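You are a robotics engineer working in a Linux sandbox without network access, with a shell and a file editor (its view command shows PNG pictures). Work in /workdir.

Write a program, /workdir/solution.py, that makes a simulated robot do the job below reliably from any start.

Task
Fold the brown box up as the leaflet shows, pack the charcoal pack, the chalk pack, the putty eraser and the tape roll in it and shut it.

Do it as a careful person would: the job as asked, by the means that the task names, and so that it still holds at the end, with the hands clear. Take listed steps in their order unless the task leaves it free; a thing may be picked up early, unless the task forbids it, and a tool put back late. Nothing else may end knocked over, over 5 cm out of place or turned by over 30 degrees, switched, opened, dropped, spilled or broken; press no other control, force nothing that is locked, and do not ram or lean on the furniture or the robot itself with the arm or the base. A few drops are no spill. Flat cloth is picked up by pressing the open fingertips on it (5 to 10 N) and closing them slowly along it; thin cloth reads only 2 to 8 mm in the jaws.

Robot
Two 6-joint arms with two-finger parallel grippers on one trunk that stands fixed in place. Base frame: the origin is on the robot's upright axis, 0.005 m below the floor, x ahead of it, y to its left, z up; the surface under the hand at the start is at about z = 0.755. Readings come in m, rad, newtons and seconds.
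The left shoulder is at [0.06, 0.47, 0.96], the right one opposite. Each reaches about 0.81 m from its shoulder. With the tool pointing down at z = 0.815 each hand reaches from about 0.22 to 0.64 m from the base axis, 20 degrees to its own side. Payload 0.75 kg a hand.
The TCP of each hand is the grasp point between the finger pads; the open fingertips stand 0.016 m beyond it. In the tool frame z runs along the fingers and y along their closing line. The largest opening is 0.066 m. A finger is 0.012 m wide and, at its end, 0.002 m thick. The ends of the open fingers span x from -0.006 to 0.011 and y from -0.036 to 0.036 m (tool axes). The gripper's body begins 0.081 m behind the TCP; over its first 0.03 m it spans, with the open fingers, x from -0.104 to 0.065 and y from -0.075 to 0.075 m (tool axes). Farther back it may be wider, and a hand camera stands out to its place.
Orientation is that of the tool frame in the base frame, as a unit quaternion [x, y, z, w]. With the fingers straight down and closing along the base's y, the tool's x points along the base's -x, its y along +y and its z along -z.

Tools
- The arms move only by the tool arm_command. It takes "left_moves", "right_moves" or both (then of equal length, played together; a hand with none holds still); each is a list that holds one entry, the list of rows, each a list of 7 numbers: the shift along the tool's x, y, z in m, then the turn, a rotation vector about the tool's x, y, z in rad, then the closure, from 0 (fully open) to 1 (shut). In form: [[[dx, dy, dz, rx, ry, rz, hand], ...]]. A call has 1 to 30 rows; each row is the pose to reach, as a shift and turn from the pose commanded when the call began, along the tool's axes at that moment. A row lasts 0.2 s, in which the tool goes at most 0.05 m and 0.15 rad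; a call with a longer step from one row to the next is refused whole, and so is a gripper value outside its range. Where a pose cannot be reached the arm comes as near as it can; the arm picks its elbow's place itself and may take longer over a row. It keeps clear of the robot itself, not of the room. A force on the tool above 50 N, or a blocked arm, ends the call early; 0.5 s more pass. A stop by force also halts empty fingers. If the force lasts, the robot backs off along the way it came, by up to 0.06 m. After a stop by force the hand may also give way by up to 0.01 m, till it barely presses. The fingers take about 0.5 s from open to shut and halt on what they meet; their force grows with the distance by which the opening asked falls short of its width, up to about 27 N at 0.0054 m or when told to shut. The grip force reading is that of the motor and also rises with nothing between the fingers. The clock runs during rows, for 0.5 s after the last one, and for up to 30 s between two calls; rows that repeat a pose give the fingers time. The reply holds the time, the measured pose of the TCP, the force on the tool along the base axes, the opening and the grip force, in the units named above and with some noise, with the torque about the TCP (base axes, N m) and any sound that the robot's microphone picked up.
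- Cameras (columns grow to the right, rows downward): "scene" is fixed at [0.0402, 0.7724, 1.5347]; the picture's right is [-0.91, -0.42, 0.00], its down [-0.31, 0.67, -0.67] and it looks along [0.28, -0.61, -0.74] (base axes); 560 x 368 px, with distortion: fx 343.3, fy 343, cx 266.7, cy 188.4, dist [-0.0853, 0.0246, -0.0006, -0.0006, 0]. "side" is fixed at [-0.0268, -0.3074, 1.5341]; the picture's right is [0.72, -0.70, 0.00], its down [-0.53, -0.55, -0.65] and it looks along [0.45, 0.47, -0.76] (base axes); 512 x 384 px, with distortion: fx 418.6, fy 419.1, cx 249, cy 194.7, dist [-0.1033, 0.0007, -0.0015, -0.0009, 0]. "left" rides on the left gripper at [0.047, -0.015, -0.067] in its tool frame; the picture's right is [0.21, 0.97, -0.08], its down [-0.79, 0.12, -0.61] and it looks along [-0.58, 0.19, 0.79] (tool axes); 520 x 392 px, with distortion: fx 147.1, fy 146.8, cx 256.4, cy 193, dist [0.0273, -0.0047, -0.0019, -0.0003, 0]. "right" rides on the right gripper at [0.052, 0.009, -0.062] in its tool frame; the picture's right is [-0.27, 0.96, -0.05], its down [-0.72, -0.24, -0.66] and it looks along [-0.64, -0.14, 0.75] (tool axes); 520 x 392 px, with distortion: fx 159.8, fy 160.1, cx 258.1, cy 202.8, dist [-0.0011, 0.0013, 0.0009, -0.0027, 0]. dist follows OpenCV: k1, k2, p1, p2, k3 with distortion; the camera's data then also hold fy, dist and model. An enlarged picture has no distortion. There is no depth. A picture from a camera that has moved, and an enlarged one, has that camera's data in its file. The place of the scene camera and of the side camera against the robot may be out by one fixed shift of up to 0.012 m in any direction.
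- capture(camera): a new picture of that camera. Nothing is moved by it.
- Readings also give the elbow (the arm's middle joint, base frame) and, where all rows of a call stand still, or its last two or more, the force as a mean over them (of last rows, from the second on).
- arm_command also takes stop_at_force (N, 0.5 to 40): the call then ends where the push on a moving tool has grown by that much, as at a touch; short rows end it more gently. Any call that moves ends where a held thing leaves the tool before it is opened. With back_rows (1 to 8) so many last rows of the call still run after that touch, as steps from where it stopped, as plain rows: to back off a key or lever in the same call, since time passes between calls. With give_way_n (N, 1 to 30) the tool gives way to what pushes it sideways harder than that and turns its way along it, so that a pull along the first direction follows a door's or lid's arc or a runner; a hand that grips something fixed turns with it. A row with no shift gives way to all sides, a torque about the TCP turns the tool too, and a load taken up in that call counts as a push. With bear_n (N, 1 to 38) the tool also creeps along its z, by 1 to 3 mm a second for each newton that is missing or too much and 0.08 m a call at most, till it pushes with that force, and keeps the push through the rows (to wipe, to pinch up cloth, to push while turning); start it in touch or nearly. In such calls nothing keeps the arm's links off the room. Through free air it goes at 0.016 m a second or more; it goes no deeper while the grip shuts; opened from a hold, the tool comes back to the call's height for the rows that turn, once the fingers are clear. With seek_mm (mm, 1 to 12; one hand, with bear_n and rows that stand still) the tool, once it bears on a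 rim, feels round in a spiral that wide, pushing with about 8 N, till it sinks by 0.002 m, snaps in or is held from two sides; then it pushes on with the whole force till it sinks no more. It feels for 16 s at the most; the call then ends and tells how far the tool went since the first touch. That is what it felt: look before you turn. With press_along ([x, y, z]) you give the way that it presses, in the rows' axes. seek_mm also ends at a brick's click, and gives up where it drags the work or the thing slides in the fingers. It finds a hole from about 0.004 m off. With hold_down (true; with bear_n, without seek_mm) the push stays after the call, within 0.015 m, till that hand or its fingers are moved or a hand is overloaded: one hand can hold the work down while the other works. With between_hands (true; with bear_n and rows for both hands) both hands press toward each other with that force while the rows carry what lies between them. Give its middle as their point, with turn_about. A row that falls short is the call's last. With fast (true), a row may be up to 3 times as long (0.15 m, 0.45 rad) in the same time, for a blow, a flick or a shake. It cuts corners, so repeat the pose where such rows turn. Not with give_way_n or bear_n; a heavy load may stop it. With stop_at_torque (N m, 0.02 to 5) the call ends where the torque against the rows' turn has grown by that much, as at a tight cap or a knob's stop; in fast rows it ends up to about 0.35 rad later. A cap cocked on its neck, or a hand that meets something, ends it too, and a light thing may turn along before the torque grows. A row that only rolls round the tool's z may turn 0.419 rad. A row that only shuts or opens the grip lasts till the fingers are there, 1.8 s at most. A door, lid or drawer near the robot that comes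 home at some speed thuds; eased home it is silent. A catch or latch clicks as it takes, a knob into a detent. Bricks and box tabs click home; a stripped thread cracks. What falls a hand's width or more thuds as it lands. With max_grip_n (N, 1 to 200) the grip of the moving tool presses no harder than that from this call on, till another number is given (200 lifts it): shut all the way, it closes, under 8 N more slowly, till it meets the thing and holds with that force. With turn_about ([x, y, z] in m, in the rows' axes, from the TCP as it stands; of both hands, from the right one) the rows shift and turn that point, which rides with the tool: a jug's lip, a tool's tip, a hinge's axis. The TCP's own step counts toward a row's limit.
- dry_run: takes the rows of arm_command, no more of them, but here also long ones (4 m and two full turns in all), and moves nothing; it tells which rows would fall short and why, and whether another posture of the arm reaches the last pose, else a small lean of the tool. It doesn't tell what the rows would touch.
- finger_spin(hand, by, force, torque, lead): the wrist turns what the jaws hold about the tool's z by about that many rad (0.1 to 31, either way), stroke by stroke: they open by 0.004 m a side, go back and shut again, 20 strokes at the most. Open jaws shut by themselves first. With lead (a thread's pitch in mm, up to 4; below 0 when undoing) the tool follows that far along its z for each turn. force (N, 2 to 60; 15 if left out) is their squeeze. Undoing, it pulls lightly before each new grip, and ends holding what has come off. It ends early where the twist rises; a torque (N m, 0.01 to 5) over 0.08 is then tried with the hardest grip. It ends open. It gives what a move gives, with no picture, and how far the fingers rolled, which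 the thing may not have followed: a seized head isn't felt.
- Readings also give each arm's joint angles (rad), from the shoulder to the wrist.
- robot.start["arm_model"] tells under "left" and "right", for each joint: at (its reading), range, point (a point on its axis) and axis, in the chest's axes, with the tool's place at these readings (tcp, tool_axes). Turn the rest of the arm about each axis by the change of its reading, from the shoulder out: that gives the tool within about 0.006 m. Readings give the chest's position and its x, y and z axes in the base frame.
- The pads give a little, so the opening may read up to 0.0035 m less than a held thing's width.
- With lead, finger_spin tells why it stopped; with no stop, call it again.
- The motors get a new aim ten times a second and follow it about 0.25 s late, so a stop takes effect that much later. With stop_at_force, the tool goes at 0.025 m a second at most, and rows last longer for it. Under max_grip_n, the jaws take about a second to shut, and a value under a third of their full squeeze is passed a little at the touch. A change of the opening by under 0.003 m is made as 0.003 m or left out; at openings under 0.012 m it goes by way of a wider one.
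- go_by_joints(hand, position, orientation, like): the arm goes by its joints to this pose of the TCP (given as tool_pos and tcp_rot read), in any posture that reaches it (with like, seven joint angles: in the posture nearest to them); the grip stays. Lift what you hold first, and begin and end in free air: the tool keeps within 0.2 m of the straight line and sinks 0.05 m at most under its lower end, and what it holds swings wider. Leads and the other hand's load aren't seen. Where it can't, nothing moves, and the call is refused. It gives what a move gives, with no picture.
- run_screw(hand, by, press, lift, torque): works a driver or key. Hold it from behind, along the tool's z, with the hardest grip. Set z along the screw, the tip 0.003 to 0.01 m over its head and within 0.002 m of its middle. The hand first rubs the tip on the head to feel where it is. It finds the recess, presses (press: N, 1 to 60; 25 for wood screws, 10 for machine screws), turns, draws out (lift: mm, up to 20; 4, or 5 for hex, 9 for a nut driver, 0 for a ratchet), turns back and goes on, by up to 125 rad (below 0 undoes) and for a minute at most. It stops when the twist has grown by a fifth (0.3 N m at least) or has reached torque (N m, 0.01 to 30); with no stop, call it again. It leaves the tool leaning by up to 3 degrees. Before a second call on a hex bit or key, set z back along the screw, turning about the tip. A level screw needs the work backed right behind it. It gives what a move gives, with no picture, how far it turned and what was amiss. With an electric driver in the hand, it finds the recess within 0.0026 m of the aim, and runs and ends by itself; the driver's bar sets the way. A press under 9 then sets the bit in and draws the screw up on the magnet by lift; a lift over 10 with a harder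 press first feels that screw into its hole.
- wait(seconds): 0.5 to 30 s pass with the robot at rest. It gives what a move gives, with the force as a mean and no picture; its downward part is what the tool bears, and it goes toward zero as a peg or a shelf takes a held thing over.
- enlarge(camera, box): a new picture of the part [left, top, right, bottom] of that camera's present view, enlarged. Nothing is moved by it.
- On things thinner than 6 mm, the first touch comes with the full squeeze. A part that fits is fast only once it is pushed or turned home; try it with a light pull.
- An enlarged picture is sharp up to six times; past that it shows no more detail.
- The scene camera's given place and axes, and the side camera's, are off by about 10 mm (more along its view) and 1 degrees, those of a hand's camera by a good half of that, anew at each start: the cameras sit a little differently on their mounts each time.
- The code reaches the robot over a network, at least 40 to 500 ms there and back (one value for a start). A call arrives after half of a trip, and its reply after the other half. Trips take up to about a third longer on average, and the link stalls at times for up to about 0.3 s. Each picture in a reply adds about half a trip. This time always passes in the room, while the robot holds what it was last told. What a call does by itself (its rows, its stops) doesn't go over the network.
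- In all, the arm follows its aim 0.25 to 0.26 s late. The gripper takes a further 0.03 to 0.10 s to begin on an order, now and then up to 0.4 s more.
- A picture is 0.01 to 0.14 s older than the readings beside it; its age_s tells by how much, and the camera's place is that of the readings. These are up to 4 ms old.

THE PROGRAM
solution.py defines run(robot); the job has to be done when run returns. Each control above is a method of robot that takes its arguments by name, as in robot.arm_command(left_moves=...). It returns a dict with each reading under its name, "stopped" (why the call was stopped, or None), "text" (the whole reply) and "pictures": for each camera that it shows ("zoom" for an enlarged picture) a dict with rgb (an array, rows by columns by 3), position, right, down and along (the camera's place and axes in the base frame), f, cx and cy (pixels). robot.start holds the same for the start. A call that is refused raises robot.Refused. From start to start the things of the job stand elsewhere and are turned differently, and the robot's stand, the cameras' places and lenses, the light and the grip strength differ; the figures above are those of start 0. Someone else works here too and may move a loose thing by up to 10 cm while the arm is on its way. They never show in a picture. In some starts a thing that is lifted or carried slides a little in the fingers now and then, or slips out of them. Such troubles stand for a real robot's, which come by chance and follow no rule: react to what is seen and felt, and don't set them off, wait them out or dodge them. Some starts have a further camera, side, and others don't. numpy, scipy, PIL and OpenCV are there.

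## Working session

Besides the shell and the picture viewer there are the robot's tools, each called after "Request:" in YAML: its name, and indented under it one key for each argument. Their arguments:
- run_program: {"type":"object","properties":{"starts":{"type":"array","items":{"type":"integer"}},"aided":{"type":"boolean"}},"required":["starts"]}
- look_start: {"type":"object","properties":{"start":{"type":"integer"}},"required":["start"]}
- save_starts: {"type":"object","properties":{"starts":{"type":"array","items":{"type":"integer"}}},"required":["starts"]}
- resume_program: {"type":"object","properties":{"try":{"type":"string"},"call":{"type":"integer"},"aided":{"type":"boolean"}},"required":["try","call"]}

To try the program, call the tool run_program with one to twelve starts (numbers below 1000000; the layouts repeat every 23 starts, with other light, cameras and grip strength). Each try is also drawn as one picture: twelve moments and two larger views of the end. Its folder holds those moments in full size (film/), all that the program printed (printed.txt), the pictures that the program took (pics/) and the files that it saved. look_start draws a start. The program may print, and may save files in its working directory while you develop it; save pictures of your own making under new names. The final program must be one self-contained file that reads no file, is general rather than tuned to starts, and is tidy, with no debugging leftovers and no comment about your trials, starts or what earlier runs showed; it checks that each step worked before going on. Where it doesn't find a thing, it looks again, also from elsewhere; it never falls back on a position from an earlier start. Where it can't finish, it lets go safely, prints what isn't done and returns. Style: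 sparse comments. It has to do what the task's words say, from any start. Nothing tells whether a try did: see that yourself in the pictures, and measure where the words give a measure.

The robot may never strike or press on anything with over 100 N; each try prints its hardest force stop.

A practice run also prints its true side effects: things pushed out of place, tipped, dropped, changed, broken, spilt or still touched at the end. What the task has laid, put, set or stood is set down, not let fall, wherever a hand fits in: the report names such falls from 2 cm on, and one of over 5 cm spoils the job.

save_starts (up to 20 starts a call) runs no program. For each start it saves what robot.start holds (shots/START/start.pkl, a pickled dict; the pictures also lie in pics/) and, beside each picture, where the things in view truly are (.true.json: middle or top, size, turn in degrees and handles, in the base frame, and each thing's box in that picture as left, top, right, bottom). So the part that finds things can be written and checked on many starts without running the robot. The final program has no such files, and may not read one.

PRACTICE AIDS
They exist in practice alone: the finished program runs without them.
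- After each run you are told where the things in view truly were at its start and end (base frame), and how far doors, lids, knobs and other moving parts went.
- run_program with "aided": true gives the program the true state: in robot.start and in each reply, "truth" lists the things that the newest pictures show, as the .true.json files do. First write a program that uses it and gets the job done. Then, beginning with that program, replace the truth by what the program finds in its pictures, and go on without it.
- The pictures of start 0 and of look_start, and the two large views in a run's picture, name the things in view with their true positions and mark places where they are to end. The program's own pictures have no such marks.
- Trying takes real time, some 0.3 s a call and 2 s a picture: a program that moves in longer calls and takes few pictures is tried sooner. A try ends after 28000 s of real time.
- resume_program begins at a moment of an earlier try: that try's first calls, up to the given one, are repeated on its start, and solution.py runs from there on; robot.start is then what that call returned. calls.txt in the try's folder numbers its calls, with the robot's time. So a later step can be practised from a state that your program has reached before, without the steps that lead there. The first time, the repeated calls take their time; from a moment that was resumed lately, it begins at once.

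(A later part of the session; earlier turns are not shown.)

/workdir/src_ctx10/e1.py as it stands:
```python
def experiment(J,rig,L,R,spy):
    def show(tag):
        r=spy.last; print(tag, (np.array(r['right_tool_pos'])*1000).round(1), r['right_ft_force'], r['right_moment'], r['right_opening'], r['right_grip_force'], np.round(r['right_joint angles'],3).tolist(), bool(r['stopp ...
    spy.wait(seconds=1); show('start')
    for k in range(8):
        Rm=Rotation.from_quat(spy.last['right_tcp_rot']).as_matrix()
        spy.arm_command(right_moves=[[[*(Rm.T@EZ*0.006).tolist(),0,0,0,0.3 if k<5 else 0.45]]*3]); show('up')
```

```bash
cd /workdir && cat src/job.py
```

```text
CURLED_ANYHOW = {'front': (range(33, 91, 7), 3), 'top': ((6, 22, 42, 82), 6), 'inner': (75, 13)}


class Folder(Watcher):
    def __init__(self, robot):
        super().__init__(robot)
        self.keeps = 0.59

    def dwell(self, seconds):
        self.rig.take(self.rig.robot.wait(seconds=seconds))

    def carry(self, goal, lift=0):
        """Slides the box, held in the left hand, to a better place."""
        start, grip = self.box.T, inv(self.box.T) @ raised(self.left.goal, lift)
        P = apply(inv(start), placed(self.box.frames()[EDGE_PANEL], EDGE_POINT))[::4]
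        needed, path = min(self.board_distance(apply(start, P)), 15 * MM), []
        for s in np.linspace(0, 1, 7)[1:]:
            T = blend(start, goal, s)
            while self.board_distance(apply(T, P)) < needed:
                T[1, 3] += 3 * MM
            path.append(T @ grip)
        self.rig.move(self.left, path, step=8 * MM)
        self.box = Box(goal, self.box.angles)

    def roll_up(self, name, roll, push, lift=0):
        """Turns the left hand, and with it the clamped panel, about the crease, and lets go."""
        arm, rig, C, T = self.left, self.rig, self.box.crease(name), self.left.goal

        def turned(angle, height):
            return raised(turn_about(C[:3, 3], C[:3, 1] * angle * DEG) @ T, height)

        rig.move(arm, [turned(a, lift * min(a / 30, 1)) for a in range(5, roll + 1, 5)], step=5 * MM, push=push, rest=12)
        rig.move(arm, [turned(roll - 18, lift / 2)], step=5 * MM, push=push)
        rig.move(arm, [turned(roll - 20, 2)], 52 * MM, rest=1)
        rig.move(arm, [turned(0, 8), turned(0, 75)])

    def pry(self, name):
        """Lifts a flat side by its back ear, gripped edge to edge. With the outer fingertip against the ear, the inner one is over the slit."""
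        arm, rig, angle = self.left, self.rig, max(self.box.angles[name], 0) * DEG
        gap = 40.2 * math.cos(angle) - 2.3 * math.sin(angle) + self.chance.uniform(-0.5, 0.3)
        options = [(cost + (55 - roll) / 60, (s, roll)) for cost, s in stances(name, [112], (0, 6, -6)) for roll in (55, 45, 35, 25)]
        here, there = self.box, Box(self.station(FRONT_STATION))
        s, roll = self.choose(arm, options, lambda o: [o[0].at(box, 0, z, t, gap) for box, z, t in (
            (here, 60, -3), (here, 2, -3), (there, 2, 0), (there, 2, o[1] / 2), (there, 6, o[1]))])
        self.approach(arm, s.at(here, 0.5, 1.5, -2.6, gap), (gap + 16) * MM)
        rig.move(arm, [arm.goal], push=-4 * EZ, rest=1)
        rig.move(arm, [arm.goal], gap * MM, rest=3, max_grip_n=200)
        rig.move(arm, [s.at(here, 3, -1.5, 0, gap)], step=1 * MM, push=-4 * EZ)
        rig.move(arm, [arm.goal], push=-11 * EZ, rest=1)
        rig.move(arm, [arm.goal], (gap - 9) * MM, push=-11 * EZ, rest=3)
        if abs(arm.opening / MM - gap + 2) > 2.5:
            rig.move(arm, [raised(arm.goal, 60)], 50 * MM)
            return 0
        self.carry(there.T, 1)
        self.roll_up(name, roll, -2 * EZ, 2)
        return roll

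    def lever(self, name):
        """Raises a lifted side further: one fingertip pins the crease, the other clamps the cut edge."""
        arm, rig, press = self.left, self.rig, -12 * EZ
        x, _, z = apply(inv(self.box.crease(name)), self.box.point(name, name[1] * 136.5, 0)) / MM
        gap = 7 - x + min(z / 6, 3)
        options = [(cost + (50 - roll) / 40, (s, roll)) for cost, s in stances(name, (0, 35, -35, 70, -70)) for roll in (50, 40, 30)]
        s, roll = self.choose(arm, options, lambda o: [o[0].at(self.box, 2, z, t, gap) for z, t in ((60, 0), (2, 0), (2, o[1] / 2), (12, o[1]))])
        self.approach(arm, s.at(self.box, 2, 1.5, -1, gap), gap * MM)
        rig.move(arm, [arm.goal], push=press, rest=1)
        rig.move(arm, [s.at(self.box, 1, 1.5, -1, gap - 9)], (gap - 24) * MM, push=press, rest=3, max_grip_n=9)
        self.roll_up(name, roll, press)
        return self.box.angles[name] + roll

    def bend_over(self, name):
        """Takes a half-raised side between the fingers and bends it well past upright, as it springs back."""
        arm, rig = self.left, self.rig
        options = [(cost + abs(lean - 15) / 30, (s, lean)) for cost, s in stances(name, (0, 35, -35, 70, -70))
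                   for lean in (5, 10, 15, 20) if self.box.angles[name] + lean > 60]
        found = next(self.ranked(arm, options, lambda o: [o[0].at(self.box, 2, z, -o[1], 42) for z in (70, 12)]
                                 + [o[0].gripping(self.box, 16, a) for a in (100, 134)], 30 * MM), None)
        if found is None:
            return self.lever(name)
        s, lean = found
        self.approach(arm, s.at(self.box, 2, 14, -lean, 42), 42 * MM)
        x = 1.5 - 11 * math.tan((lean + 2) * DEG)
        gaps = np.array([30, 24, 18, 14, 10, 6, 3, 0])
        rig.move(arm, [s.at(self.box, x, 11, -lean, max(g, 3)) for g in gaps], gaps * MM, step=2 * MM, rest=2, max_grip_n=22)
        rig.move(arm, [s.gripping(self.box, 11.5, 85)], step=5 * MM)
        self.box = self.box.bent({name: 85})
        self.carry(self.station(FRONT_STATION))
        rig.move(arm, [s.gripping(self.box, 11.5, a, 5) for a in (100, 115, 125, 135)], step=5 * MM)
        self.dwell(10)
        rig.move(arm, [s.gripping(self.box, 11.5, a, 0) for a in (120, 100, 86)], step=5 * MM)
        self.let_go(arm, 36)
        return 135

    def raise_side(self, name):
        for _ in range(12):
            reached = self.pry(name) if self.box.angles[name] < 12 else self.bend_over(name)
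            self.look({name: (max(self.keeps * reached, self.box.angles[name]), 14)})
            if reached == 135 and self.box.angles[name] > 66:
                return
        raise Trouble('a side does not stay up')

    def ridge_holds(self, places, height=47):
        """The side of the shut fingers lies on the doubled front wall; their tips would slide off it."""
        return [(cost + abs(roll + 58) / 60, s.at(self.box, 22, height - 15 * math.tan((66 + roll) * DEG), roll, 0))
                for cost, s in stances('front', places, (0, 12, -12, 24, -24)) for roll in (-45, -52, -58, -66)]

    def flat_holds(self, side):
        arm = self.right
        holds = [(abs(turn) / 900 + abs(swing) / 300, self.leaning(arm, p, turn, least, rot(EZ * swing * DEG) @ self.toward_shoulder(arm, p)))
                 for p in [self.at(side * u, -182, 1.5) for u in (70, 35, 0, -35)]
                 for least in (0, 15, 30, 45) for turn in (0, 70, -70, 140, -140) for swing in (0, 40, -40)]
        return [(cost + 1 + T[2, 2], T) for cost, T in holds]

    def steady(self, holds, options, poses_of, box=None):
        """Picks one of the options for the left hand, and has the right one hold the box down out of its way."""
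        self.park(self.left)
        self.park(self.right)
        option, T = self.choose_both(self.left, options, poses_of, holds, lambda T: [T, raised(T, 50)], box=box)
        self.press_on(self.right, [(0, T)])
        return option

    def press_on(self, arm, holds, force=10):
        T = self.choose(arm, holds, lambda T: [T], 0, Box(self.box.T))
        self.approach(arm, T, 0)
        self.rig.move(arm, [T], push=-force * EZ, rest=1)

    def withdraw(self, arm):
        self.rise(arm, 50)
        self.park(arm)

    def turn_ear(self, name):
        arm, rig, side = self.left, self.rig, name[1]
        end = side * (1 if name[0] == 'back ear' else -1)
        first, most = self.box.angles[name], min(86 / self.keeps, 155)

        def held(angle, flip, tilt, lift=0):
            T = endwise(self.box, name, side * (8 + lift), end, 35, angle, flip)
            tip, closing = apply(T, TIP), T[:3, 1]
            return turn_about(tip, 0.7 * np.cross(closing, closing * [1, 1, 0])) @ turn_about(tip, closing * tilt * DEG) @ T

        sweep = np.linspace(first, most, 16)
        grip = self.steady(self.flat_holds(-side) if name[0] == 'front ear' else self.ridge_holds((-30, -60)),
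                           [(abs(tilt) / 40, (flip, tilt)) for flip in (1, -1) for tilt in (0, 10, -10, 20, -20)],
                           lambda g: [held(first, *g, 50)] + [held(a, *g) for a in sweep[::3]])
        self.approach(arm, held(first, *grip), 24 * MM, 45, 18)
        rig.move(arm, [arm.goal], 0, rest=4, max_grip_n=11)
        rig.move(arm, [held(a, *grip) for a in sweep])
        self.dwell(10)
        rest = most * self.keeps
        rig.move(arm, [held(a, *grip) for a in np.linspace(most, rest + 3, 7)])
        rig.move(arm, [arm.goal], 22 * MM, rest=2)
        self.rise(arm, 55)
        self.withdraw(self.right)
        self.confirm(name, 76, {name: (rest, 20)})

    def grasp(self, arm, T):
        self.approach(arm, T, 30 * MM, 65, 38)
        self.rig.move(arm, [T], 0, rest=4, max_grip_n=22)
        if not 1 * MM < arm.opening < 13 * MM:
            raise Trouble('a wall of the box is not in the fingers')

    def open_upward(self, arm, gap):
        """Takes the push off first, and keeps the lower fingertip of a leaning hand from meeting the table."""
        self.rig.move(arm, [raised(arm.goal, 3)])
        self.rig.move(arm, [raised(arm.goal, abs((gap - arm.opening) * arm.goal[2, 1]) / 2 / MM + 1)], gap, step=3 * MM, rest=2, max_grip_n=22)

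    def let_go(self, arm, gap=30):
        self.rig.move(arm, [arm.goal], gap * MM, rest=2)
        self.rise(arm)

    def bring_to(self, wish, tolerance=25 * MM):
        """Takes the box by a raised side and slides it to where the next step is within reach."""
        here, there = self.box, Box(self.station(wish), self.box.angles)
        move = inv(here.T) @ there.T
        if np.linalg.norm(move[:3, 3]) + 0.1 * abs(move[0, 1]) < tolerance:
            return
        options = [(cost + side / 5, s) for side in (-1, 1) for cost, s in stances(('side', side), (30, 0, 60, -30, -60))]
        self.park(self.right)
        s = self.choose(self.left, options, lambda s: [s.gripping(box, r, 89, 0) for box in (here, there) for r in (85, 22)], 30 * MM, Box(here.T))
        self.grasp(self.left, s.gripping(here, 22, here.angles[s.name], 0))
        self.carry(there.T)
        self.let_go(self.left)
        self.look({})

    def raise_front(self):
        """The left hand lifts the box by its near side, the right one gets under the front wall and pushes it up."""
        arm, rig, side = self.right, self.rig, ('side', -1)
        arc = [(-108, 4), (-84, 4), (-77, 17), (-62, 39), (-44, 54), (-24, 63), (-8, 64), (5, 63)]

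        def path(option):
            s, rolls = option
            poses = [s.at(self.box, x, z, np.interp(x, (-88, 0), rolls), 0) for x, z in arc]
            return [raised(poses[0], 50)] + poses

        options = [(abs(tilt) / 100 + abs(along + 76) / 200 + abs(a + 45) / 100 + abs(b + 45) / 100, (Stance('front', along, flip, tilt), (a, b)))
                   for along in (-74, -50) for flip in (1, -1) for tilt in (0, 12, -12, 24, -24)
                   for a, b in ((-45, -45), (-35, -45), (-35, -58), (-30, -70))]
        self.park(self.left)
        poses = path(self.choose(arm, options, path, 0))
        s = self.choose(self.left, stances(side, (20, 45, 70)), lambda s: [s.gripping(self.box, r, 85) for r in (80, 22)], 26 * MM,
                        beside=[arm.solve(T) for T in poses])
        self.approach(arm, poses[1], 0)
        self.grasp(self.left, s.gripping(self.box, 22, self.box.angles[side], 0))
        upright = s.gripping(self.box, 22, 88, 3)
        rig.move(self.left, [upright, raised(upright, 28)], step=5 * MM)
        rig.move(arm, poses[2:3], step=5 * MM)
        rig.move(self.left, [upright], step=5 * MM, push=-3 * EZ)
        rig.move(arm, poses[3:], step=5 * MM, push=self.way(0, 2, 0))
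        self.dwell(10)
        rig.move(arm, poses[:4:-1] + [backed(poses[5], 45)], step=5 * MM)
        self.park(arm)
        self.let_go(self.left)
        self.confirm('front', 43, {'front': (52, 10), 'top': (5, 5), 'inner': (1, 3)})

    def curled(self, angles):
        return self.box.bent(dict(zip(('front', 'top', 'inner'), angles)))

    def crease_inner(self):
        """Bends the inner wall on its own crease; only pushed, it would give at the wall's top instead."""
        arm, rig = self.left, self.rig
        rest = np.array([self.box.angles[k] for k in ('front', 'top', 'inner')])
        front, top = min(rest[0], 30), rest[1] + 11

        def path(option):
            s, most = option
            stages = [rest + [0, 0, max(70 - rest.sum(), 0)], (front + 8, top, 50), (front, top, 75), (front, top, most - front - top)]
            poses = [s.gripping(self.curled(a), 11, a[2], 6 * (a[2] > 45)) for a in stages]
            return [backed(poses[0], 48)] + poses

        options = [(cost + (148 - most) / 20, (s, most)) for cost, s in stances('inner', (0, 15, -15)) for most in (148, 143, 138, 133)]
        s, most = self.choose(arm, options, path, 10 * MM, box=self.curled((0, 0, 0)))
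        poses = path((s, most))
        self.travel(arm, poses[0], 36 * MM)
        rig.settle(arm, 1.5 * MM)
        rig.move(arm, poses[1:2], step=5 * MM)
        rig.move(arm, poses[1:2], 0, rest=5, max_grip_n=22)
        rig.move(arm, poses[2:], step=5 * MM, push=-5 * EZ)
        rig.settle(arm, 2 * MM)
        self.dwell(10)
        inner = self.keeps * (most - front - top)
        rig.move(arm, [s.gripping(self.curled((*rest[:2], inner)), 11, inner, 0)], step=5 * MM)
        rig.move(arm, [arm.goal], 30 * MM, rest=2)
        rig.move(arm, [backed(arm.goal, 50)])
        self.confirm('inner', 44, {'front': (rest[0] - 2, 5), 'top': (rest[1], 3), 'inner': (inner, 12)})

    def sink(self, arm, least, most):
        """Pushes down harder and harder till the hand has got to its goal."""
        for force in range(least, most + 1, 3):
            if arm.error()[2] < -3 * MM:
                self.rig.move(arm, [arm.goal], push=-force * EZ, rest=1)

    def on_inner(self, angles, radius):
        """x and z, across the front crease, of a spot on the inner wall's outer face."""
        return apply(inv(self.box.crease('front')), self.curled(angles).point('inner', 0, -148.5 - radius, -1.5))[::2] / MM

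    def tucking(self, option):
        """Poses and gaps by which the lower finger pushes the front wall upright and the upper one folds the inner wall over the ears."""
        s, last = option
        front, top, inner = (self.box.angles[k] for k in ('front', 'top', 'inner'))
        gaps = [65] * 6
        poses = [s.at(self.box, -27 * math.cos(a * DEG) - 1.5, 27 * math.sin(a * DEG), -55, 65, -1) for a in (front - 12, front + 10, 75, 91, 87)]
        for angle in np.linspace(inner, 132 - top, 6):
            x, z = self.on_inner((90, top, angle), 26)
            roll = min(-math.atan2(z - 27, x + 1.5) / DEG, last)
            gaps.append((x + 1.5) / math.cos(roll * DEG))
            poses.append(s.at(self.box, x, z, roll, gaps[-1]))
        return [backed(poses[0], 60)] + poses, np.array(gaps) * MM

    def tuck_inner(self, option):
        arm, rig = self.right, self.rig
        poses, gaps = self.tucking(option)
        self.travel(arm, poses[0], gaps[0])
        rig.move(arm, poses[1:2])
        rig.settle(arm, 2 * MM)
        rig.move(arm, poses[2:5], step=4 * MM, push=self.way(0, 1.5, 0), max_grip_n=12)
        rig.move(arm, poses[5:7], gaps[5:7], step=2 * MM)
        rig.move(arm, poses[7:], gaps[7:], step=2 * MM, push=-6 * EZ, rest=1)
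        self.sink(arm, 9, 15 if option[1] > -40 else 9)
        self.rise(self.left, 70)
        tip = apply(inv(self.box.crease('front')) @ arm.tool, TIP - EY * option[0].flip * arm.opening / 2)
        self.box = Box(pose(None, self.way(0, tip[0] + HALF_CARD)) @ self.box.T, self.curled((90, 18, 114)).angles)

    def pinching(self, option):
        s, roll = option
        arc = [self.on_inner((90, 20, inner), 37) for inner in (100, 112, 122, 130)]
        return [s.at(self.box, x, z, roll, x + 6) for x, z in arc] + [s.at(self.box, 9, 17, 8, 10)], [(x + 6) * MM for x, _ in arc]

    def pinch_front(self, option):
        """Takes the doubled wall over from the right hand. Rolling inward draws the inner wall down, which bends the wall's top."""
        arm, right, rig = self.left, self.right, self.rig
        poses, gaps = self.pinching(option)
        self.approach(arm, poses[0], gaps[0], 45, 10)
        rig.move(arm, poses[1:4], gaps[1:], step=3 * MM, push=-2 * EZ)
        self.sink(arm, 5, 11)
        for force, roll in zip((9, 15, 22, 200), np.linspace(option[1], 8, 4)):
            gap = max(arm.opening / MM - 5, 10)
            rig.move(arm, [option[0].at(self.box, gap - 1.5, 17, roll, gap)], 2 * MM, step=2 * MM, push=-3 * EZ, rest=3, max_grip_n=force)
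            if force == 9:
                self.open_upward(right, right.gap + 12 * MM)
                rig.move(right, [backed(right.goal, 60)])
            if arm.opening < 10.3 * MM:
                break
        if not 6 * MM < arm.opening < 16 * MM:
            raise Trouble('the inner wall does not go down')
        rig.move(arm, [arm.goal], push=-4 * EZ, rest=1, max_grip_n=6 if arm.opening < 10.5 * MM else 11)

    def press_ridge(self, arm, places):
        """Presses on the doubled front wall, harder and harder, till its tabs click."""
        rig, way = self.rig, unit(self.way(0, 0.15, -1))
        ridges = [(cost, T) for cost, T in self.ridge_holds(places, 52) if self.can_push(arm, T, 45 * way)]
        ridge = self.choose(arm, ridges, lambda T: [raised(T, 40), T], 0)
        self.approach(arm, raised(ridge, 8), 0, 30, 4)
        rig.move(arm, [ridge], step=3 * MM, push=12 * way, rest=2)
        for force in (24, 30, 36, 41, 44, 44, 45, 45, 46, 46):
            if 'click' in rig.heard or arm.error()[2] > 15 * MM or not self.can_push(arm, ridge, arm.push + 3 * way):
                break
            rig.bear(arm, force * way, 3 if force < 42 else 12)

    def double_front(self):
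        """The right hand folds the inner wall over the ears, the left one pinches it flat, the right one presses the tabs home."""
        arm, right, rig = self.left, self.right, self.rig
        self.park(arm)
        options = [(cost - last / 30, (s, last)) for cost, s in stances('front', (-72, -55), (0, 8, -8, 16, -16)) for last in (-32, -37, -42, -47)]
        pinches = [(cost + (roll + 14) / 15, (s, roll)) for cost, s in stances('front', (40, 56, 72), (0, 10, 20, -10)) for roll in (-14, -7, 0)]
        pinch, tuck = self.choose_both(arm, pinches, lambda o: self.pinching(o)[0], options, lambda o: self.tucking(o)[0], box=self.curled((90, 57, 123)))
        self.press_on(arm, [(abs(turn) / 900, self.leaning(arm, self.at(-20, 40, 1.5), turn)) for turn in (0, 90, -90)], 20)
        self.tuck_inner(tuck)
        rig.heard = ''
        self.pinch_front(pinch)
        self.box = self.curled((90, 57, 123))
        if 'click' not in rig.heard:
            self.press_ridge(right, (-55, -70))
            rig.move(arm, [arm.goal], 24 * MM, rest=3)
            rig.move(right, [right.goal], push=-10 * EZ)
        self.withdraw(right)
        rig.move(arm, [pinch[0].at(self.box, 40, 20, 0, 60)], 60 * MM, step=3 * MM, rest=2)
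        self.rise(arm, 70)

    def lock_front(self):
        if self.box.angles['front'] < 85:
            self.double_front()
        elif 'click' not in self.rig.heard:
            self.press_ridge(self.left, self.chance.permutation((-40, 0, 40)))
            self.rig.move(self.left, [self.left.goal], push=-10 * EZ)
            self.rise(self.left, 50)
        if 'click' not in self.rig.heard:
            raise Trouble('the tabs of the front wall did not click')
        self.box = self.box.bent({(name, side): 89 for name in ('side', 'front ear') for side in (-1, 1)})
        self.look({'front': (89.5, 1), 'top': (84, 2), 'inner': (95, 2)})

    def raise_back(self):
        """Tips the box over its back crease by the front wall, so that the table bends the back wall up."""
        arm, rig = self.left, self.rig

        def tipped(s, box, angle):
            C = box.crease('back')
            return raised(turn_about(C[:3, 3], -C[:3, 1] * angle * DEG) @ s.gripping(box, 16, 90, min(angle / 3, 6)) @ pose(None, s.flip * 3.5 * MM * EY), 3)

        here = self.box
        options = [(cost + abs(y - LID_STATION[1]) * 8 + (88 - most) / 30, (s, there, most)) for y in LID_STATION[1] + np.array([0, 0.04, 0.08, 0.13])
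                   for there in [Box(self.station((LID_STATION[0], y)), here.angles)] for cost, s in stances('front', [0], (0, 10, -10)) for most in (88, 78, 68)]
        s, there, most = self.choose(arm, options, lambda o: [raised(tipped(o[0], here, 0), 60)] + [tipped(o[0], o[1], a) for a in np.linspace(0, o[2], 5)],
                                     20 * MM, Box(here.T))
        self.grasp(arm, raised(tipped(s, here, 0), -3))
        self.carry(there.T)
        rig.move(arm, [tipped(s, there, a) for a in np.linspace(0, most, 12)], max_grip_n=200)
        self.dwell(10)
        rig.move(arm, [tipped(s, there, a) for a in np.linspace(most, 0, 12)])
        rig.move(arm, [raised(arm.goal, -4)], step=2 * MM, push=-2 * EZ)
        self.let_go(arm)
        self.confirm('back', 14, {'back': (self.keeps * most - 20, 9), 'lid': (0, 3)}, ['base', 'back'])

    def pinch(self, T, gap=30, short=32):
        """Slides the left hand's fingers over a panel's edge and shuts them."""
        arm, rig = self.left, self.rig
        self.travel(arm, backed(T, short), gap * MM)
        rig.settle(arm, 1.5 * MM)
        rig.move(arm, [T], step=4 * MM)
        rig.settle(arm, 1.5 * MM)
        rig.move(arm, [T], 0, rest=5, max_grip_n=22)
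        if not 1 * MM < arm.opening < 8 * MM:
            raise Trouble('a panel of the box is not in the fingers')

    def unpinch(self):
        self.rig.move(self.left, [self.left.goal], 26 * MM, rest=2)
        self.rig.move(self.left, [backed(self.left.goal, 35)])

    def start_wing(self, name):
        """Takes a flat wing by its end while the lid stands in the air, and turns it up."""
        def path(option):
            s, lead = option
            poses = [s.gripping(self.box, 22, self.box.angles[name], lead)] + [s.gripping(self.box, 22, a, 6) for a in (45, 70, 90, 105)]
            return [backed(poses[0], 36)] + poses

        options = [(abs(tilt - 75) / 100 + lead / 50, (Stance(name, 60, flip, tilt * name[1]), lead))
                   for flip in (1, -1) for tilt in (85, 75, 65, 55) for lead in (0, 12, 24)]
        poses = path(self.steady(self.ridge_holds((-30, -60)), options, path))
        self.pinch(poses[1], 30, 36)
        self.rig.move(self.left, poses[2:], step=5 * MM)
        self.dwell(5)
        self.rig.move(self.left, [poses[3]], step=5 * MM)
        self.unpinch()
        self.withdraw(self.right)
        self.confirm(name, 40, {'back': (self.box.angles['back'], 4), name: (self.keeps * 107, 14)})

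    def fold_wing(self, name, most=162):
        """Lays the lid on the table and bends a wing far over, as it springs back."""
        arm, rig, flat = self.left, self.rig, self.box.bent({'back': 0, 'lid': 0})

        def path(option):
            s, lead, last = option
            first = s.gripping(self.box, 24, self.box.angles[name], lead)
            return ([backed(first, 32), first, s.gripping(self.box, 24, 80)] + [s.gripping(flat, 24, a, 6) for a in (95, 112, last - 6)]
                    + [s.gripping(flat, 24, a, last - a) for a in np.linspace(last - 6, most, 4)[1:]])

        options = [(cost + abs(lead - 10) / 60 + (136 - last) / 20, (s, lead, last))
                   for cost, s in stances(name, (20, 50, -10), (0, 10, -10, 20, -20)) for lead in (0, 10, 20, 30) for last in (136, 130)]
        option = self.choose(arm, options, path, 10 * MM, flat.bent({name: 0}))
        poses = path(option)
        self.pinch(poses[1])
        rig.move(arm, poses[2:6], step=5 * MM, push=-2 * EZ)
        rig.move(arm, poses[6:], step=3 * MM, push=-12 * EZ, rest=1, max_grip_n=12)
        self.dwell(10)
        rest = self.keeps * most
        rig.move(arm, [poses[5], poses[4], option[0].gripping(self.box.bent({'back': self.box.angles['back'] - 1}), 24, rest + 2, 0)], step=5 * MM)
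        self.unpinch()
        self.confirm(name, 86, {'back': (self.box.angles['back'], 4), name: (rest, 8)})

    def fold_flap(self):
        """The flap is bent only a little past square: its spring is what will hold the lid shut."""
        back, lid, flap = (self.box.angles[k] for k in ('back', 'lid', 'flap'))

        def path(option):
            s, lead = option
            poses = [s.gripping(self.box.bent({'back': min(back, 36 + share * (back - 36)), 'lid': share * lid}), 22, angle, lag)
                     for angle, lag, share in ((flap, lead, 1), (56, 6, 0.5), (80, 6, 0.2), (98, 6, 0))]
            return [backed(poses[0], 32)] + poses

        options = [(cost + abs(lead - 10) / 60, (s, lead)) for cost, s in stances('flap', (0, 30, -30)) for lead in (0, 10, 20, 30)]
        poses = path(self.choose(self.left, options, path, 10 * MM, self.box.bent({'back': min(back, 36), 'lid': 0})))
        self.pinch(poses[1])
        self.rig.move(self.left, poses[2:], step=5 * MM)
        self.dwell(5)
        self.rig.move(self.left, poses[3:1:-1], step=5 * MM)
        self.unpinch()
        self.confirm('flap', 46, {'back': (back, 4), 'lid': (lid / 2, 1 + abs(lid) / 3), 'flap': (self.keeps * 100, 12)})
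```

```bash
cd /workdir && cat src/arm.py src/main.py
```

```text
class Trouble(Exception):
    pass


class Stopped(Trouble):
    pass


class OutOfReach(Trouble):
    pass


def small(x):
    return pose(rot(x[3:6]), x[:3])


FULL_GAP = 65.9 * MM
TIP = np.array([2.5, 0, 16]) * MM


class Arm:
    """Plans in true poses. Sag and friction of the soft joints are fed forward."""
    SAG = np.array([0, 3.15, 1.8, 17, 12, 0]) * 1e-3
    DRY = np.array([2.9, 9.5, 8, 3.4, 4.6, 4.2]) * 1e-3
    LOADED = np.array([0, 1.4, 0, 0, 0, 0]) * 1e-3
    STIFFNESS = np.array([43, 265, 227, 78, 37, 10.4])
    load, adrift = np.zeros((0, 3)), False

    def __init__(self, name, start):
        self.name = name
        self.kin = Kinematics(start['arm_model'][name], start['chest position'])
        self.offsets, self.mount = np.zeros(6), np.zeros(6)
        self.way, self.trim = np.zeros(6), np.zeros(6)
        self.shoulder_bias, self.preload, self.push = np.zeros(2), np.zeros(6), np.zeros(3)
        self.command = self.aim = None
        self.take(start)
        self.gap = self.opening
        self.camera = apply(inv(self.read) @ Camera(start['pictures'][name]).T, -12 * MM * EZ)

    def take(self, reply):
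        n = self.name
        self.read = pose(Rotation.from_quat(reply[n + '_tcp_rot']).as_matrix(), reply[n + '_tool_pos'])
        self.q = np.delete(reply[n + '_joint angles'], 2)
        self.opening = reply[n + '_opening']
        self.force = np.array(reply[n + '_ft_force'])

    def correction(self, q):
        return self.kin.forward(q + self.offsets) @ inv(self.kin.forward(q))

    @property
    def tool(self):
        return self.correction(self.q) @ self.read

    @property
    def goal(self):
        return self.kin.forward(self.aim)

    def blockers(self):
        """Spheres that cover what the arm hides from a camera."""
        T, _, joints = self.kin.chain(self.q + self.offsets)
        hand = [(2.5 - 0.08 * d, f * (self.opening / MM / 2 + 0.3 * d + 1), 16 - d, 5 + 0.28 * d) for d in range(2, 75, 6) for f in (-1, 1)]
        hand = np.array(hand + [(0, y, -100, 30) for y in (-50, 0, 50)] + [(-85, 0, -112, 35), (52, 0, -78, 18), (0, 0, -150, 42)]) * MM
        links = [(*(a + (b - a) * s), 0.045) for a, b in zip(joints[1:3], joints[2:4]) for s in np.linspace(0, 1, 7)]
        return np.vstack([np.c_[apply(T, hand[:, :3]), hand[:, 3]], links])

    def gravity(self, q):
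        T, axes, points = self.kin.chain(q)
        torque = np.zeros(6)
        for mass, p, n in ((0.79, 0.3 * points[1] + 0.7 * points[2], 2), (0.73, 0.38 * points[2] + 0.62 * points[3], 3),
                           (0.75, points[3] + 0.075 * T[:3, 2], 6)):
            torque[:n] += np.sum(np.cross(p - points[:n], -9.81 * mass * EZ) * axes[:n], 1)
        return torque

    def solve(self, T):
        if self.kin.margin(T) <= 0:
            raise OutOfReach(f'the {self.name} hand cannot reach {np.round(T[:3, 3], 3)}')
        return self.kin.inverse(T)

    def torque(self, q, push):
        return self.kin.jacobian(q).T @ np.r_[push, np.cross(self.kin.forward(q)[:3, :3] @ TIP, push)]

    def step_to(self, q, push):
        dq = (q - self.aim) / 0.0006
        torque = self.torque(q, push)
        preload = torque / self.STIFFNESS
        self.way = np.clip(self.way + dq + (preload - self.preload) / 0.004, -1, 1)
        self.aim, self.preload, self.push = q, preload, push
        g = self.gravity(q)
        lag = self.SAG * g - self.way * (self.DRY + self.LOADED * np.abs(g - torque))
        lag[1] += self.shoulder_bias @ [1, self.way[1]]
        T = self.kin.forward(q - self.offsets - lag + preload)
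        return pose(rot(self.trim[3:]) @ T[:3, :3], T[:3, 3] + self.trim[:3])

    def halted(self):
        q = self.kin.inverse(self.read)
        self.command, self.adrift = self.kin.forward(q - self.SAG * self.gravity(q)), True

    def relax(self):
        """Takes the present posture for the aim."""
        self.aim = self.q + self.offsets
        self.trim, self.preload, self.push = np.zeros(6), np.zeros(6), np.zeros(3)

    def error(self):
        goal, tool = self.goal, self.tool
        return np.r_[goal[:3, 3] - tool[:3, 3], rotvec(goal[:3, :3] @ tool[:3, :3].T)]


class Rig:
    def __init__(self, robot):
        self.robot = robot
        self.left, self.right = Arm('left', robot.start), Arm('right', robot.start)
        self.arms = {'left': self.left, 'right': self.right}
        self.heard = ''

    def take(self, reply):
        for arm in self.arms.values():
            arm.take(reply)
        self.heard += reply['text']

    def anchor(self, arm, T):
        """Rows are relative to the last command; only this call sets it outright."""
        self.take(self.robot.go_by_joints(hand=arm.name, position=T[:3, 3].tolist(), like=np.insert(arm.q, 2, 0).tolist(),
                                          orientation=Rotation.from_matrix(T[:3, :3]).as_quat().tolist()))
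        arm.command, arm.adrift = T, False

    def refresh(self, arm):
        if arm.adrift:
            with suppress(self.robot.Refused):
                self.anchor(arm, arm.command)

    def play(self, tracks, **options):
        """tracks: per arm, equally many (joint angles, finger gap, push)."""
        aims = [{arm: (arm.step_to(q, push), gap) for arm, (q, gap, push) in zip(tracks, steps)} for steps in zip(*tracks.values())]
        while aims:
            aims, options = self.send(aims, options), {}

    def send(self, aims, options):
        """One call toward these aims (per arm: command and gap); gives those that are left. A stop resets the commands of both arms."""
        rows, last = [], {arm: (arm.command, arm.gap) for arm in self.arms.values()}
        for aim in aims:
            moves = [inv(last[arm][0]) @ T for arm, (T, _) in aim.items()]
            n = 1 + int(max(max(np.linalg.norm(D[:3, 3]) / 0.048, np.linalg.norm(rotvec(D[:3, :3])) / 0.145) for D in moves))
            rows += [{arm: (blend(last[arm][0], T, (i + 1) / n), gap) for arm, (T, gap) in aim.items()} for i in range(n)]
            last |= aim
        part, moves = rows[:30], {}
        for arm in part[0]:
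            steps = [(inv(arm.command) @ row[arm][0], row[arm][1]) for row in part]
            moves[arm.name + '_moves'] = [[[*D[:3, 3].tolist(), *rotvec(D[:3, :3]).tolist(), float(np.clip(1 - gap / FULL_GAP, 0, 1))] for D, gap in steps]]
        reply = self.robot.arm_command(**moves, **options)
        self.take(reply)
        for arm, aim in part[-1].items():
            arm.command, arm.gap = aim
        short = 'out of reach' in reply['text']
        for arm in last if reply['stopped'] else part[0] if short else ():
            arm.halted()
        if short or reply['stopped'] and 'held thing' not in reply['stopped']:
            raise Stopped(reply['stopped'] or 'a hand fell short of its path')
        if not reply['stopped']:
            return rows[30:]
        done = int(re.search(r'row (\d+)', reply['stopped']).group(1))
        return [last | row for row in rows[min(done, len(rows) - 1):]]

    def line(self, arm, poses, gap=None, step=10 * MM, rest=0, push=(0, 0, 0)):
        track, A, now, push = [], arm.goal, arm.gap, np.array(push, float)
        gaps = gap if np.ndim(gap) else [arm.gap if gap is None else gap] * len(poses)
        for B, g in zip(poses, gaps):
            D = inv(A) @ B
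            n = 1 + int(max(np.linalg.norm(D[:3, 3]) / step, np.linalg.norm(rotvec(D[:3, :3])) / min(0.12, 15 * step)))
            track += [(arm.solve(blend(A, B, (i + 1) / n)), now + (g - now) * (i + 1) / n, push) for i in range(n)]
            A, now = B, g
        return track + track[-1:] * rest

    def move(self, arm, poses, gap=None, step=10 * MM, rest=0, push=(0, 0, 0), **options):
        self.play({arm: self.line(arm, poses, gap, step, rest, push)}, **options)

    def steer(self, goals, steps=3):
        """A short move of several hands against a springy load that also makes up for their last miss. goals: per arm (pose, gap, push)."""
        for arm in goals:
            arm.trim[:3] += 0.8 * np.clip(arm.error()[:3], -6 * MM, 6 * MM)
        self.play({arm: [(arm.solve(blend(arm.goal, T, s)), arm.gap + s * (gap - arm.gap), arm.push + s * (push - arm.push))
                         for s in np.arange(1, steps + 1) / steps] for arm, (T, gap, push) in goals.items()})

    def swing(self, arm, postures, gap=None):
        track, q0 = [], arm.aim
        for q1 in postures:
            if q1 is q0 and track:
                continue
            shift = np.linalg.norm((arm.kin.forward(q1) - arm.kin.forward(q0))[:3, 3])
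            n = 1 + int(max(np.linalg.norm(q1 - q0) / 0.13, shift / 0.035))
            track += [(q0 + (q1 - q0) * (i + 1) / n, arm.gap if gap is None else gap, np.zeros(3)) for i in range(n)]
            q0, swept = q1, abs(q1[1] - q0[1])
        arm.trim = np.zeros(6)
        self.play({arm: track + track[-1:] * 2})
        if swept > 0.05:
            miss = -arm.error()[2] / arm.kin.jacobian(arm.q)[2, 1]
            arm.shoulder_bias += 0.2 * np.clip(miss, -0.008, 0.008) * np.array([1, arm.way[1]])

    def pause(self, arm):
        self.play({arm: [(arm.aim, arm.gap, arm.push)] * 2})

    def bear(self, arm, push, rest):
        """Corrects the push of a resting hand toward this one by the force that it reads."""
        arm.push = arm.push + 0.7 * (push + arm.force)
        arm.preload = arm.torque(arm.aim, arm.push) / arm.STIFFNESS
        self.play({arm: [(arm.aim, arm.gap, arm.push)] * rest})

    def nudge(self, arm, twist):
        J = arm.kin.jacobian(arm.aim)
        dq = J.T @ np.linalg.solve(J @ J.T + 1e-5 * np.eye(6), twist)
        arm.way = np.clip(arm.way + dq / 0.0006, -1, 1)
        arm.trim += twist
        self.pause(arm)

    def settle(self, arm, tolerance=0.8 * MM, axes=(1, 1, 1), tries=3):
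        for _ in range(tries):
            e = arm.error()[:3] * axes
            if np.abs(e).max() < tolerance:
                break
            self.nudge(arm, np.r_[np.clip(e, -0.01, 0.01), 0, 0, 0])


def hand_pose(tip, closing, lean=(0, 0, 0), finger=0, gap=0.0):
    """Tool pose with a fingertip (0: their middle) at tip. The jaws close along closing; the wrist leans toward lean by its length."""
    y = unit([closing[0], closing[1], 0])
    R = rot(np.cross(EZ, lean)) @ np.c_[np.cross(y, -EZ), y, -EZ]
    return pose(R, tip - R @ (TIP + EY * finger * gap / 2))


class Job(Closer):
    def steps(self):
        """Each step of the leaflet: its name, how it is done, and the creases that it leaves in doubt if it fails."""
        yield 'finding the box', self.survey, None
        first = -1 if self.at(-114, 112)[0] > 0.315 else 1
        for name in (('side', first), ('side', -first)):
            yield 'raising the sides', partial(self.raise_side, name), {name: (40, 25)}
        for name in (('front ear', -1), ('front ear', 1)):
            yield 'turning the front ears in', partial(self.turn_ear, name), {name: (55, 30)}
        yield 'raising the front wall', self.raise_front, {'front': (30, 20), 'top': (5, 5)}
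        yield 'folding the inner wall over', self.crease_inner, {'front': (range(33, 62, 7), 3), 'top': ((4, 14), 4), 'inner': (35, 15)}
        yield 'locking the front wall', self.lock_front, CURLED_ANYHOW
        for name in (('back ear', -1), ('back ear', 1)):
            yield 'turning the back ears in', partial(self.turn_ear, name), {name: (55, 30)}
        yield 'raising the back wall', self.raise_back, {'back': (20, 14)}
        for step, name in product((self.start_wing, self.fold_wing), (('wing', -1), ('wing', 1))):
            yield 'folding the lid wings in', partial(step, name), {'back': (28, 6), name: (50, 25)}
        yield 'folding the flap in', self.fold_flap, {'back': (28, 6), 'flap': (35, 25)}
        for count in range(1, len(KINDS) + 1):
            yield 'packing the things', partial(self.pack, count), {}
        yield 'shutting the lid', self.shut, None

    def set_down(self, arm):
        while arm.opening > 10 * MM and arm.error()[2] > -6 * MM and apply(arm.goal, arm.load)[:, 2].min() > self.table:
            self.rise(arm, -6)
        arm.load = np.zeros((0, 3))

    def free_hand(self, arm):
        """Lets go and draws back slowly, as the fingers may be caught."""
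        arm.relax()
        gap = min(arm.opening + (16 if len(arm.load) else 40) * MM, FULL_GAP) if arm.opening > 1 * MM else 0
        with suppress(Trouble):
            if len(arm.load):
                self.set_down(arm)
            self.open_upward(arm, gap)
        for back in (45, 20, 0, 0):
            arm.relax()
            try:
                return self.rig.move(arm, [raised(arm.goal, 8), backed(raised(arm.goal, 60 - back), back)], gap, step=3 * MM)
            except Stopped:
                gap *= 0.8
            except OutOfReach:
                pass

    def stand_back(self):
        for arm in (self.right, self.left):
            arm.relax()
            if arm.tool[2, 3] < self.table + 0.28:
                self.free_hand(arm)
        self.park(self.right)
        self.park(self.left)

    def persist(self, step, doubts, tries=6):
        cramped = False
        for attempt in range(tries):
            try:
                if attempt:
                    self.stand_back()
                if attempt and doubts is not None:
                    self.look(doubts)
                if cramped and min(self.box.angles['side', side] for side in (-1, 1)) > 60:
                    self.bring_to(self.wish + self.chance.normal(0, (0.008, 0.025)) * (attempt > 1), 0)
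                return step()
            except (Trouble, self.rig.robot.Refused) as trouble:
                cramped = isinstance(trouble, OutOfReach)
                if attempt == tries - 1:
                    raise


def run(robot):
    job, task = Job(robot), 'starting'
    try:
        job.wake()
        for task, step, doubts in job.steps():
            job.persist(step, doubts)
    except (Trouble, robot.Refused) as trouble:
        print(f'Not done: {task} and the steps after it ({trouble}).')
    with suppress(Trouble, robot.Refused):
        job.stand_back()
```

```bash
cd /workdir && cat src/pack.py src/e1.py src/e3.py; grep -n "def station" -A 22 src/watch.py
```

```text
BEARINGS = np.array([rot(EZ * a * DEG) @ EX for a in range(0, 180, 15)])
Slot = namedtuple('Slot', 'cost low high arm grip held place', defaults=[None] * 4)


def extent(thing, T):
    """Where the thing, placed at T, begins and ends along each of the bearings."""
    half = thing.size[0] / 2 if thing.round else np.abs(BEARINGS @ T[:3, :3]) @ thing.size / 2
    return BEARINGS @ T[:3, 3] - half, BEARINGS @ T[:3, 3] + half


def apart(low, high, other_low, other_high):
    return np.maximum(low - other_high, other_low - high).max(-1)


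def width_in(thing, grip):
    across = np.abs(grip[:2, 1])
    skew = 0 if thing.round else math.atan2(across.min(), across.max())
    return thing.size[across.argmax()] / math.cos(skew) + 17 * MM * math.tan(skew)


def grips(thing, awkward):
    """Hand poses in the thing's own frame, each with a cost: before the jaws shut, and once they have squared the thing up."""
    variants = product((0, 12, -12, 24, -24, 34, -34), (0, 0.18, -0.18)) if awkward and not thing.round else [(0, 0)]
    for turn, (skew, shift), pitch, roll in product(range(0, 360, 30 if thing.round else 90), variants, range(-56, 57, 8), (0, 7, -7, 14, -14, 20, -20)):
        R = rot(EZ * (turn + skew) * DEG) @ rot(EY * pitch * DEG) @ rot(EX * roll * DEG) @ np.diag([-1., 1, -1])
        width = width_in(thing, R)
        height = 2.5 * MM + 8.5 * MM * abs(R[2, 0]) + (width / 2 + 5 * MM) * abs(R[2, 1])
        if width < 60 * MM and width * abs(R[2, 1]) < thing.size[2] - 6 * MM:
            T = pose(R, R[:, 2] * [6 * MM, 6 * MM, 0] + EZ * (height - thing.size[2] / 2) - R @ TIP)
            middle = shift * thing.size * (rot(EZ * turn * DEG) @ EX)
            cost = (pitch / 45) ** 2 + (roll / 12) ** 2 + abs(skew) / 10 + 12 * abs(shift)
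            yield cost, pose(None, middle) @ T, pose(rot(-EZ * skew * DEG), middle) @ T


class Loader(Folder):
    moves, fresh = (), False

    def extent_in_box(self, name):
        return extent(self.things[name], inv(self.box.T) @ self.things[name].T)

    def packed(self, name):
        low, high = self.extent_in_box(name)
        return (low[[0, 6]] > -81 * MM).all() and (high[[0, 6]] < [81 * MM, 93 * MM]).all()

    def lone_clearance(self, arm):
        other = self.other(arm)
        return self.clearance_test(arm, True, beside=[other.solve(self.home(other))])

    def finger_room(self, name, T):
        """How far to open round a thing, and the room that this leaves between the fingertips and anything else."""
        width = width_in(self.things[name], inv(self.things[name].T) @ T)

        def room(slack):
            tips = apply(T, np.array([(x * MM, f * (width / 2 + slack), 10 * MM) for x in (-6, 2, 11) for f in (-1, 1)]))
            return min([slack] + [t.distance(tips).min() - 4 * MM for k, t in self.things.items() if k != name])

        slack = max(np.minimum(np.arange(3, 12) * MM, (FULL_GAP - width) / 2), key=room)
        return width + 2 * slack, room(slack)

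    def slots(self, name, awkward):
        """For places in the box, the best way to bring the thing there in one grip."""
        thing, found, holds = self.things[name], [], []
        tests = {arm: self.lone_clearance(arm) for arm in (self.left, self.right)}
        walls = self.box.frames()[1:], PANEL_LOW[1:], PANEL_HIGH[1:]
        for cost, grip, held in grips(thing, awkward):
            T, gap = thing.T @ grip, width_in(thing, grip) + 10 * MM
            hand = SPHERES[:, :3] + np.outer(SPHERES[:, 4] * gap, EY)
            for arm, test in tests.items():
                ease = self.ease(arm, [T, raised(T, 60)], gap, test)
                if ease > 0 and (solid_distance(*walls, apply(T, hand)) > SPHERES[:, 3]).all():
                    cramped = 0.4 * max(0, 5 - self.finger_room(name, T)[1] / MM)
                    holds.append((cost + cramped - 0.5 * ease, arm, grip, held, apply(held, hand), apply(held, -EZ * arm.kin.HAND), arm.kin.shoulder))
        if not holds:
            return found
        costs, arms, picks, poses, hands, wrists, shoulders = map(np.array, zip(*sorted(holds, key=lambda hold: hold[0])))
        for u, v, yaw in product(range(-50, 51, 10), range(-58, 73, 10), range(0, 360, 60 if thing.round else 15)):
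            place = pose(rot(EZ * yaw * DEG), [u * MM, v * MM, HALF_CARD + thing.size[2] / 2])
            (low, high), there = extent(thing, place), self.box.T @ place
            if low[[0, 6]].min() < -76 * MM or high[0] > 76 * MM or high[6] > 85 * MM:
                continue
            within = np.flatnonzero(np.linalg.norm(apply(there, wrists) - shoulders, axis=1) < 0.592)[:60]
            room = solid_distance(*walls, apply(there, hands[within].reshape(-1, 3))).reshape(-1, len(SPHERES)) - SPHERES[:, 3]
            for i in within[room.min(1) > 3 * MM][:8]:
                if self.ease(arms[i], [there @ poses[i], raised(there @ poses[i], 60)], 0, tests[arms[i]]) > 0.2:
                    found.append(Slot(costs[i], low, high, arms[i], picks[i], poses[i], place))
                    break
        return found

    def arrange(self, repack):
        """A slot for each thing within reach, well apart from the others. To repack is to move things that are in the way."""
        slots = {}
        for name in self.things:
            stay = [Slot(-3.0, *self.extent_in_box(name))] if self.packed(name) else []
            moves = [] if stay and not repack else self.slots(name, False) or self.slots(name, True)
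            slots |= {name: stay + moves} if stay + moves else {}
        tables = {name: [np.array([s[i] for s in found]) for i in range(3)] for name, found in slots.items()}
        best = math.inf, {}
        for _ in range(500):
            plan, shares = {}, {}
            for noise, name in product((2, 0, 0), self.chance.permutation(list(slots))):
                cost, low, high = tables[name]
                crowding = sum(np.maximum(20 - apart(low, high, s.low, s.high) / MM, 0) ** 2 / 40 for k, s in plan.items() if k != name) + 0 * cost
                i = np.argmin(cost + crowding + self.chance.uniform(0, noise, len(cost)))
                plan[name], shares[name] = slots[name][i], cost[i] + crowding[i] / 2
            best = min(best, (sum(shares.values()), plan), key=lambda b: b[0])
        return sorted([(str(name), slot) for name, slot in best[1].items() if slot.arm], key=lambda move: -move[1].cost)

    def viable(self, name, slot):
        poses = [self.things[name].T @ slot.grip, self.box.T @ slot.place @ slot.held]
        return (all(self.ease(slot.arm, [T, raised(T, 60)], 0, self.lone_clearance(slot.arm)) > -0.2 for T in poses)
                and self.finger_room(name, poses[0])[1] > 0
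                and all(apart(slot.low, slot.high, *self.extent_in_box(k)) > 5 * MM for k in self.things if k != name))

    def next_move(self):
        for attempt in range(3):
            self.moves = self.arrange(attempt == 2) if attempt else self.moves
            for i, move in enumerate(self.moves):
                if self.viable(*move):
                    return self.moves.pop(i)
        raise OutOfReach('no hand can bring the remaining things into the box')

    def pick_up(self, name, slot):
        arm, rig, thing = slot.arm, self.rig, self.things[name]
        self.park(self.other(arm))
        self.travel(arm, raised(thing.T @ slot.grip, 55), FULL_GAP)
        views = [self.snapshot(arm)]
        seen, clearness = fit_thing(views, name, thing, self.box, 20)
        bare = vote(views, self.box, apply(thing.T, thing.outline() * [0.7, 0.7, 1])[None], board_green).mean()
        if clearness > 0.5 and np.linalg.norm((thing.T - seen.T)[:3, 3]) < 9 * MM:
            thing.T = blend(thing.T, seen.T, 0.7)
        elif clearness > 0.75 or bare > 0.25:
            raise Trouble(f'the {name} is no longer there')
        T, width = thing.T @ slot.grip, width_in(thing, slot.grip)
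        gap = self.finger_room(name, T)[0]
        rig.move(arm, [raised(T, 24)], gap, rest=2)
        rig.settle(arm, axes=(1, 1, 0.5))
        rig.move(arm, [T], step=3 * MM)
        if arm.error()[2] > -8 * MM:
            rig.move(arm, [T], 0, rest=6, max_grip_n=10)
        if arm.gap or not thing.size[:2].min() - 8 * MM < arm.opening < width + 8 * MM:
            rig.move(arm, [T], gap, rest=2)
            raise Trouble(f'the {name} is not in the fingers')

    def transfer(self, name, slot):
        arm, rig = slot.arm, self.rig
        self.pick_up(name, slot)
        width = arm.opening
        self.rise(arm, 55)
        thing, T = self.things.pop(name), self.box.T @ slot.place @ slot.held
        arm.load = apply(inv(slot.held), -thing.outline())
        if arm.opening > width - 8 * MM:
            self.approach(arm, raised(T, 1), 0, 60, 24)
        if arm.opening < width - 8 * MM:
            raise Trouble(f'the {name} slipped out of the fingers')
        rig.move(arm, [raised(T, -1)], push=-2 * EZ, rest=1)
        rig.move(arm, [raised(T, 1)], arm.opening + 11 * MM, rest=3)
        arm.load = np.zeros((0, 3))
        self.rise(arm, 65)
        self.things[name] = Thing(self.box.T @ slot.place, thing.size, thing.round)

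    def pack(self, count):
        """Goes on until so many of the things lie in the box."""
        if not any(map(self.packed, self.things)):
            self.bring_to(PACK_STATION)
        for _ in range(5):
            if not self.fresh:
                self.look_for_things()
            self.fresh = sum(map(self.packed, self.things)) >= count
            if self.fresh:
                return
            self.far_limit = max(self.far_limit, *[t.T[0, 3] + 0.05 for t in self.things.values()])
            self.transfer(*self.next_move())
        raise Trouble('the things do not stay in the box')
def experiment(J,rig,L,R,spy):
    global brief
    b=brief; brief=lambda J,a,t,f: b(J,a,t+chain(J),f)
    if 'REC' in globals(): rewind(J,REC,REC[0][0]); J.look(CURLED_ANYHOW)
    QUIET.update({'view_from','press_on','pinch_front','open_upward','sink'}); traced(J)
    flow(J,7,7,2)
def experiment(J,rig,L,R,spy):
    flow(J); J.stand_back()
    J.dwell(20); snap(J,'end',J.at(0,0,50),0.16,('scene',)); print('#END',fmt(spy.ang))
70:        def station(option):
71-            turn, slant, distance = option
72-            way = rot(EZ * (bearing + turn) * DEG) @ EX
73-            T = hand_pose(target, np.cross(way, EZ), way * (slant - 10) * DEG)
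74-            eye = target + distance * (math.sin(slant * DEG) * way + math.cos(slant * DEG) * EZ)
75-            return [pose(T[:3, :3], eye - T[:3, :3] @ HAND_CAMERA)]
76-
77-        options = [(abs(turn) / 100 + abs(more) / 60 + 6 * far, (turn, slant + more, distance + far))
78-                   for turn in range(-180, 180, 20) for more in (0, -15, 15, 30) for far in (0, 0.05, 0.1, 0.18)]
79-        self.travel(arm, station(self.choose(arm, options, station, touching=False))[0], FULL_GAP)
80-        self.rig.refresh(arm)
81-        return self.snapshot(arm)
82-
83-    def wake(self):
84-        for arm in (self.left, self.right):
85-            self.rig.anchor(arm, pose(np.diag([-1., 1, -1]), arm.read[:3, 3] + 0.01 * EZ))
86-            arm.relax()
87-
88-    def find_box(self):
89-        """Looks for the box all over the table."""
90-        guess = self.box = Box(pose(None, [*WORK_PLACE[:2], self.box.T[2, 3]]), self.box.angles)
91-        self.park(self.right)
92-        for bearing, shift in ((180, 0), (120, 0.12), (200, -0.12)):
--
197:    def station(self, wish):
198-        """The place nearest to the wished one where the box stands on the table, clear of the board."""
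199-        P = apply(inv(self.box.T), placed(self.box.frames()[EDGE_PANEL], EDGE_POINT))[::4]
200-        self.wish, corners = wish, np.array([(-91.5, -96.5, 0), (-91.5, 96.5, 0)]) * MM
201-        options = [(x, y, yaw) for x in np.arange(-0.01, 0.12, 0.005) for y in np.arange(0, 0.25, 0.005) for yaw in (-5, 0, 5)]
202-        for x, y, yaw in sorted(options, key=lambda o: math.hypot(1.5 * o[0], o[1], 0.002 * o[2])):
203-            T = pose(rot(EZ * yaw * DEG), [wish[0] + x, wish[1] + y, self.box.T[2, 3]])
204-            near = apply(T, corners)
205-            if (near[:, 0] - self.edge[0] - self.edge[1] * near[:, 1]).min() > 4 * MM and self.board_distance(apply(T, P)) > 22 * MM:
206-                return T
207-        return self.box.T
208-
209-    def board_distance(self, points):
210-        return self.board.distance(points).min() if self.board else 1.0
```

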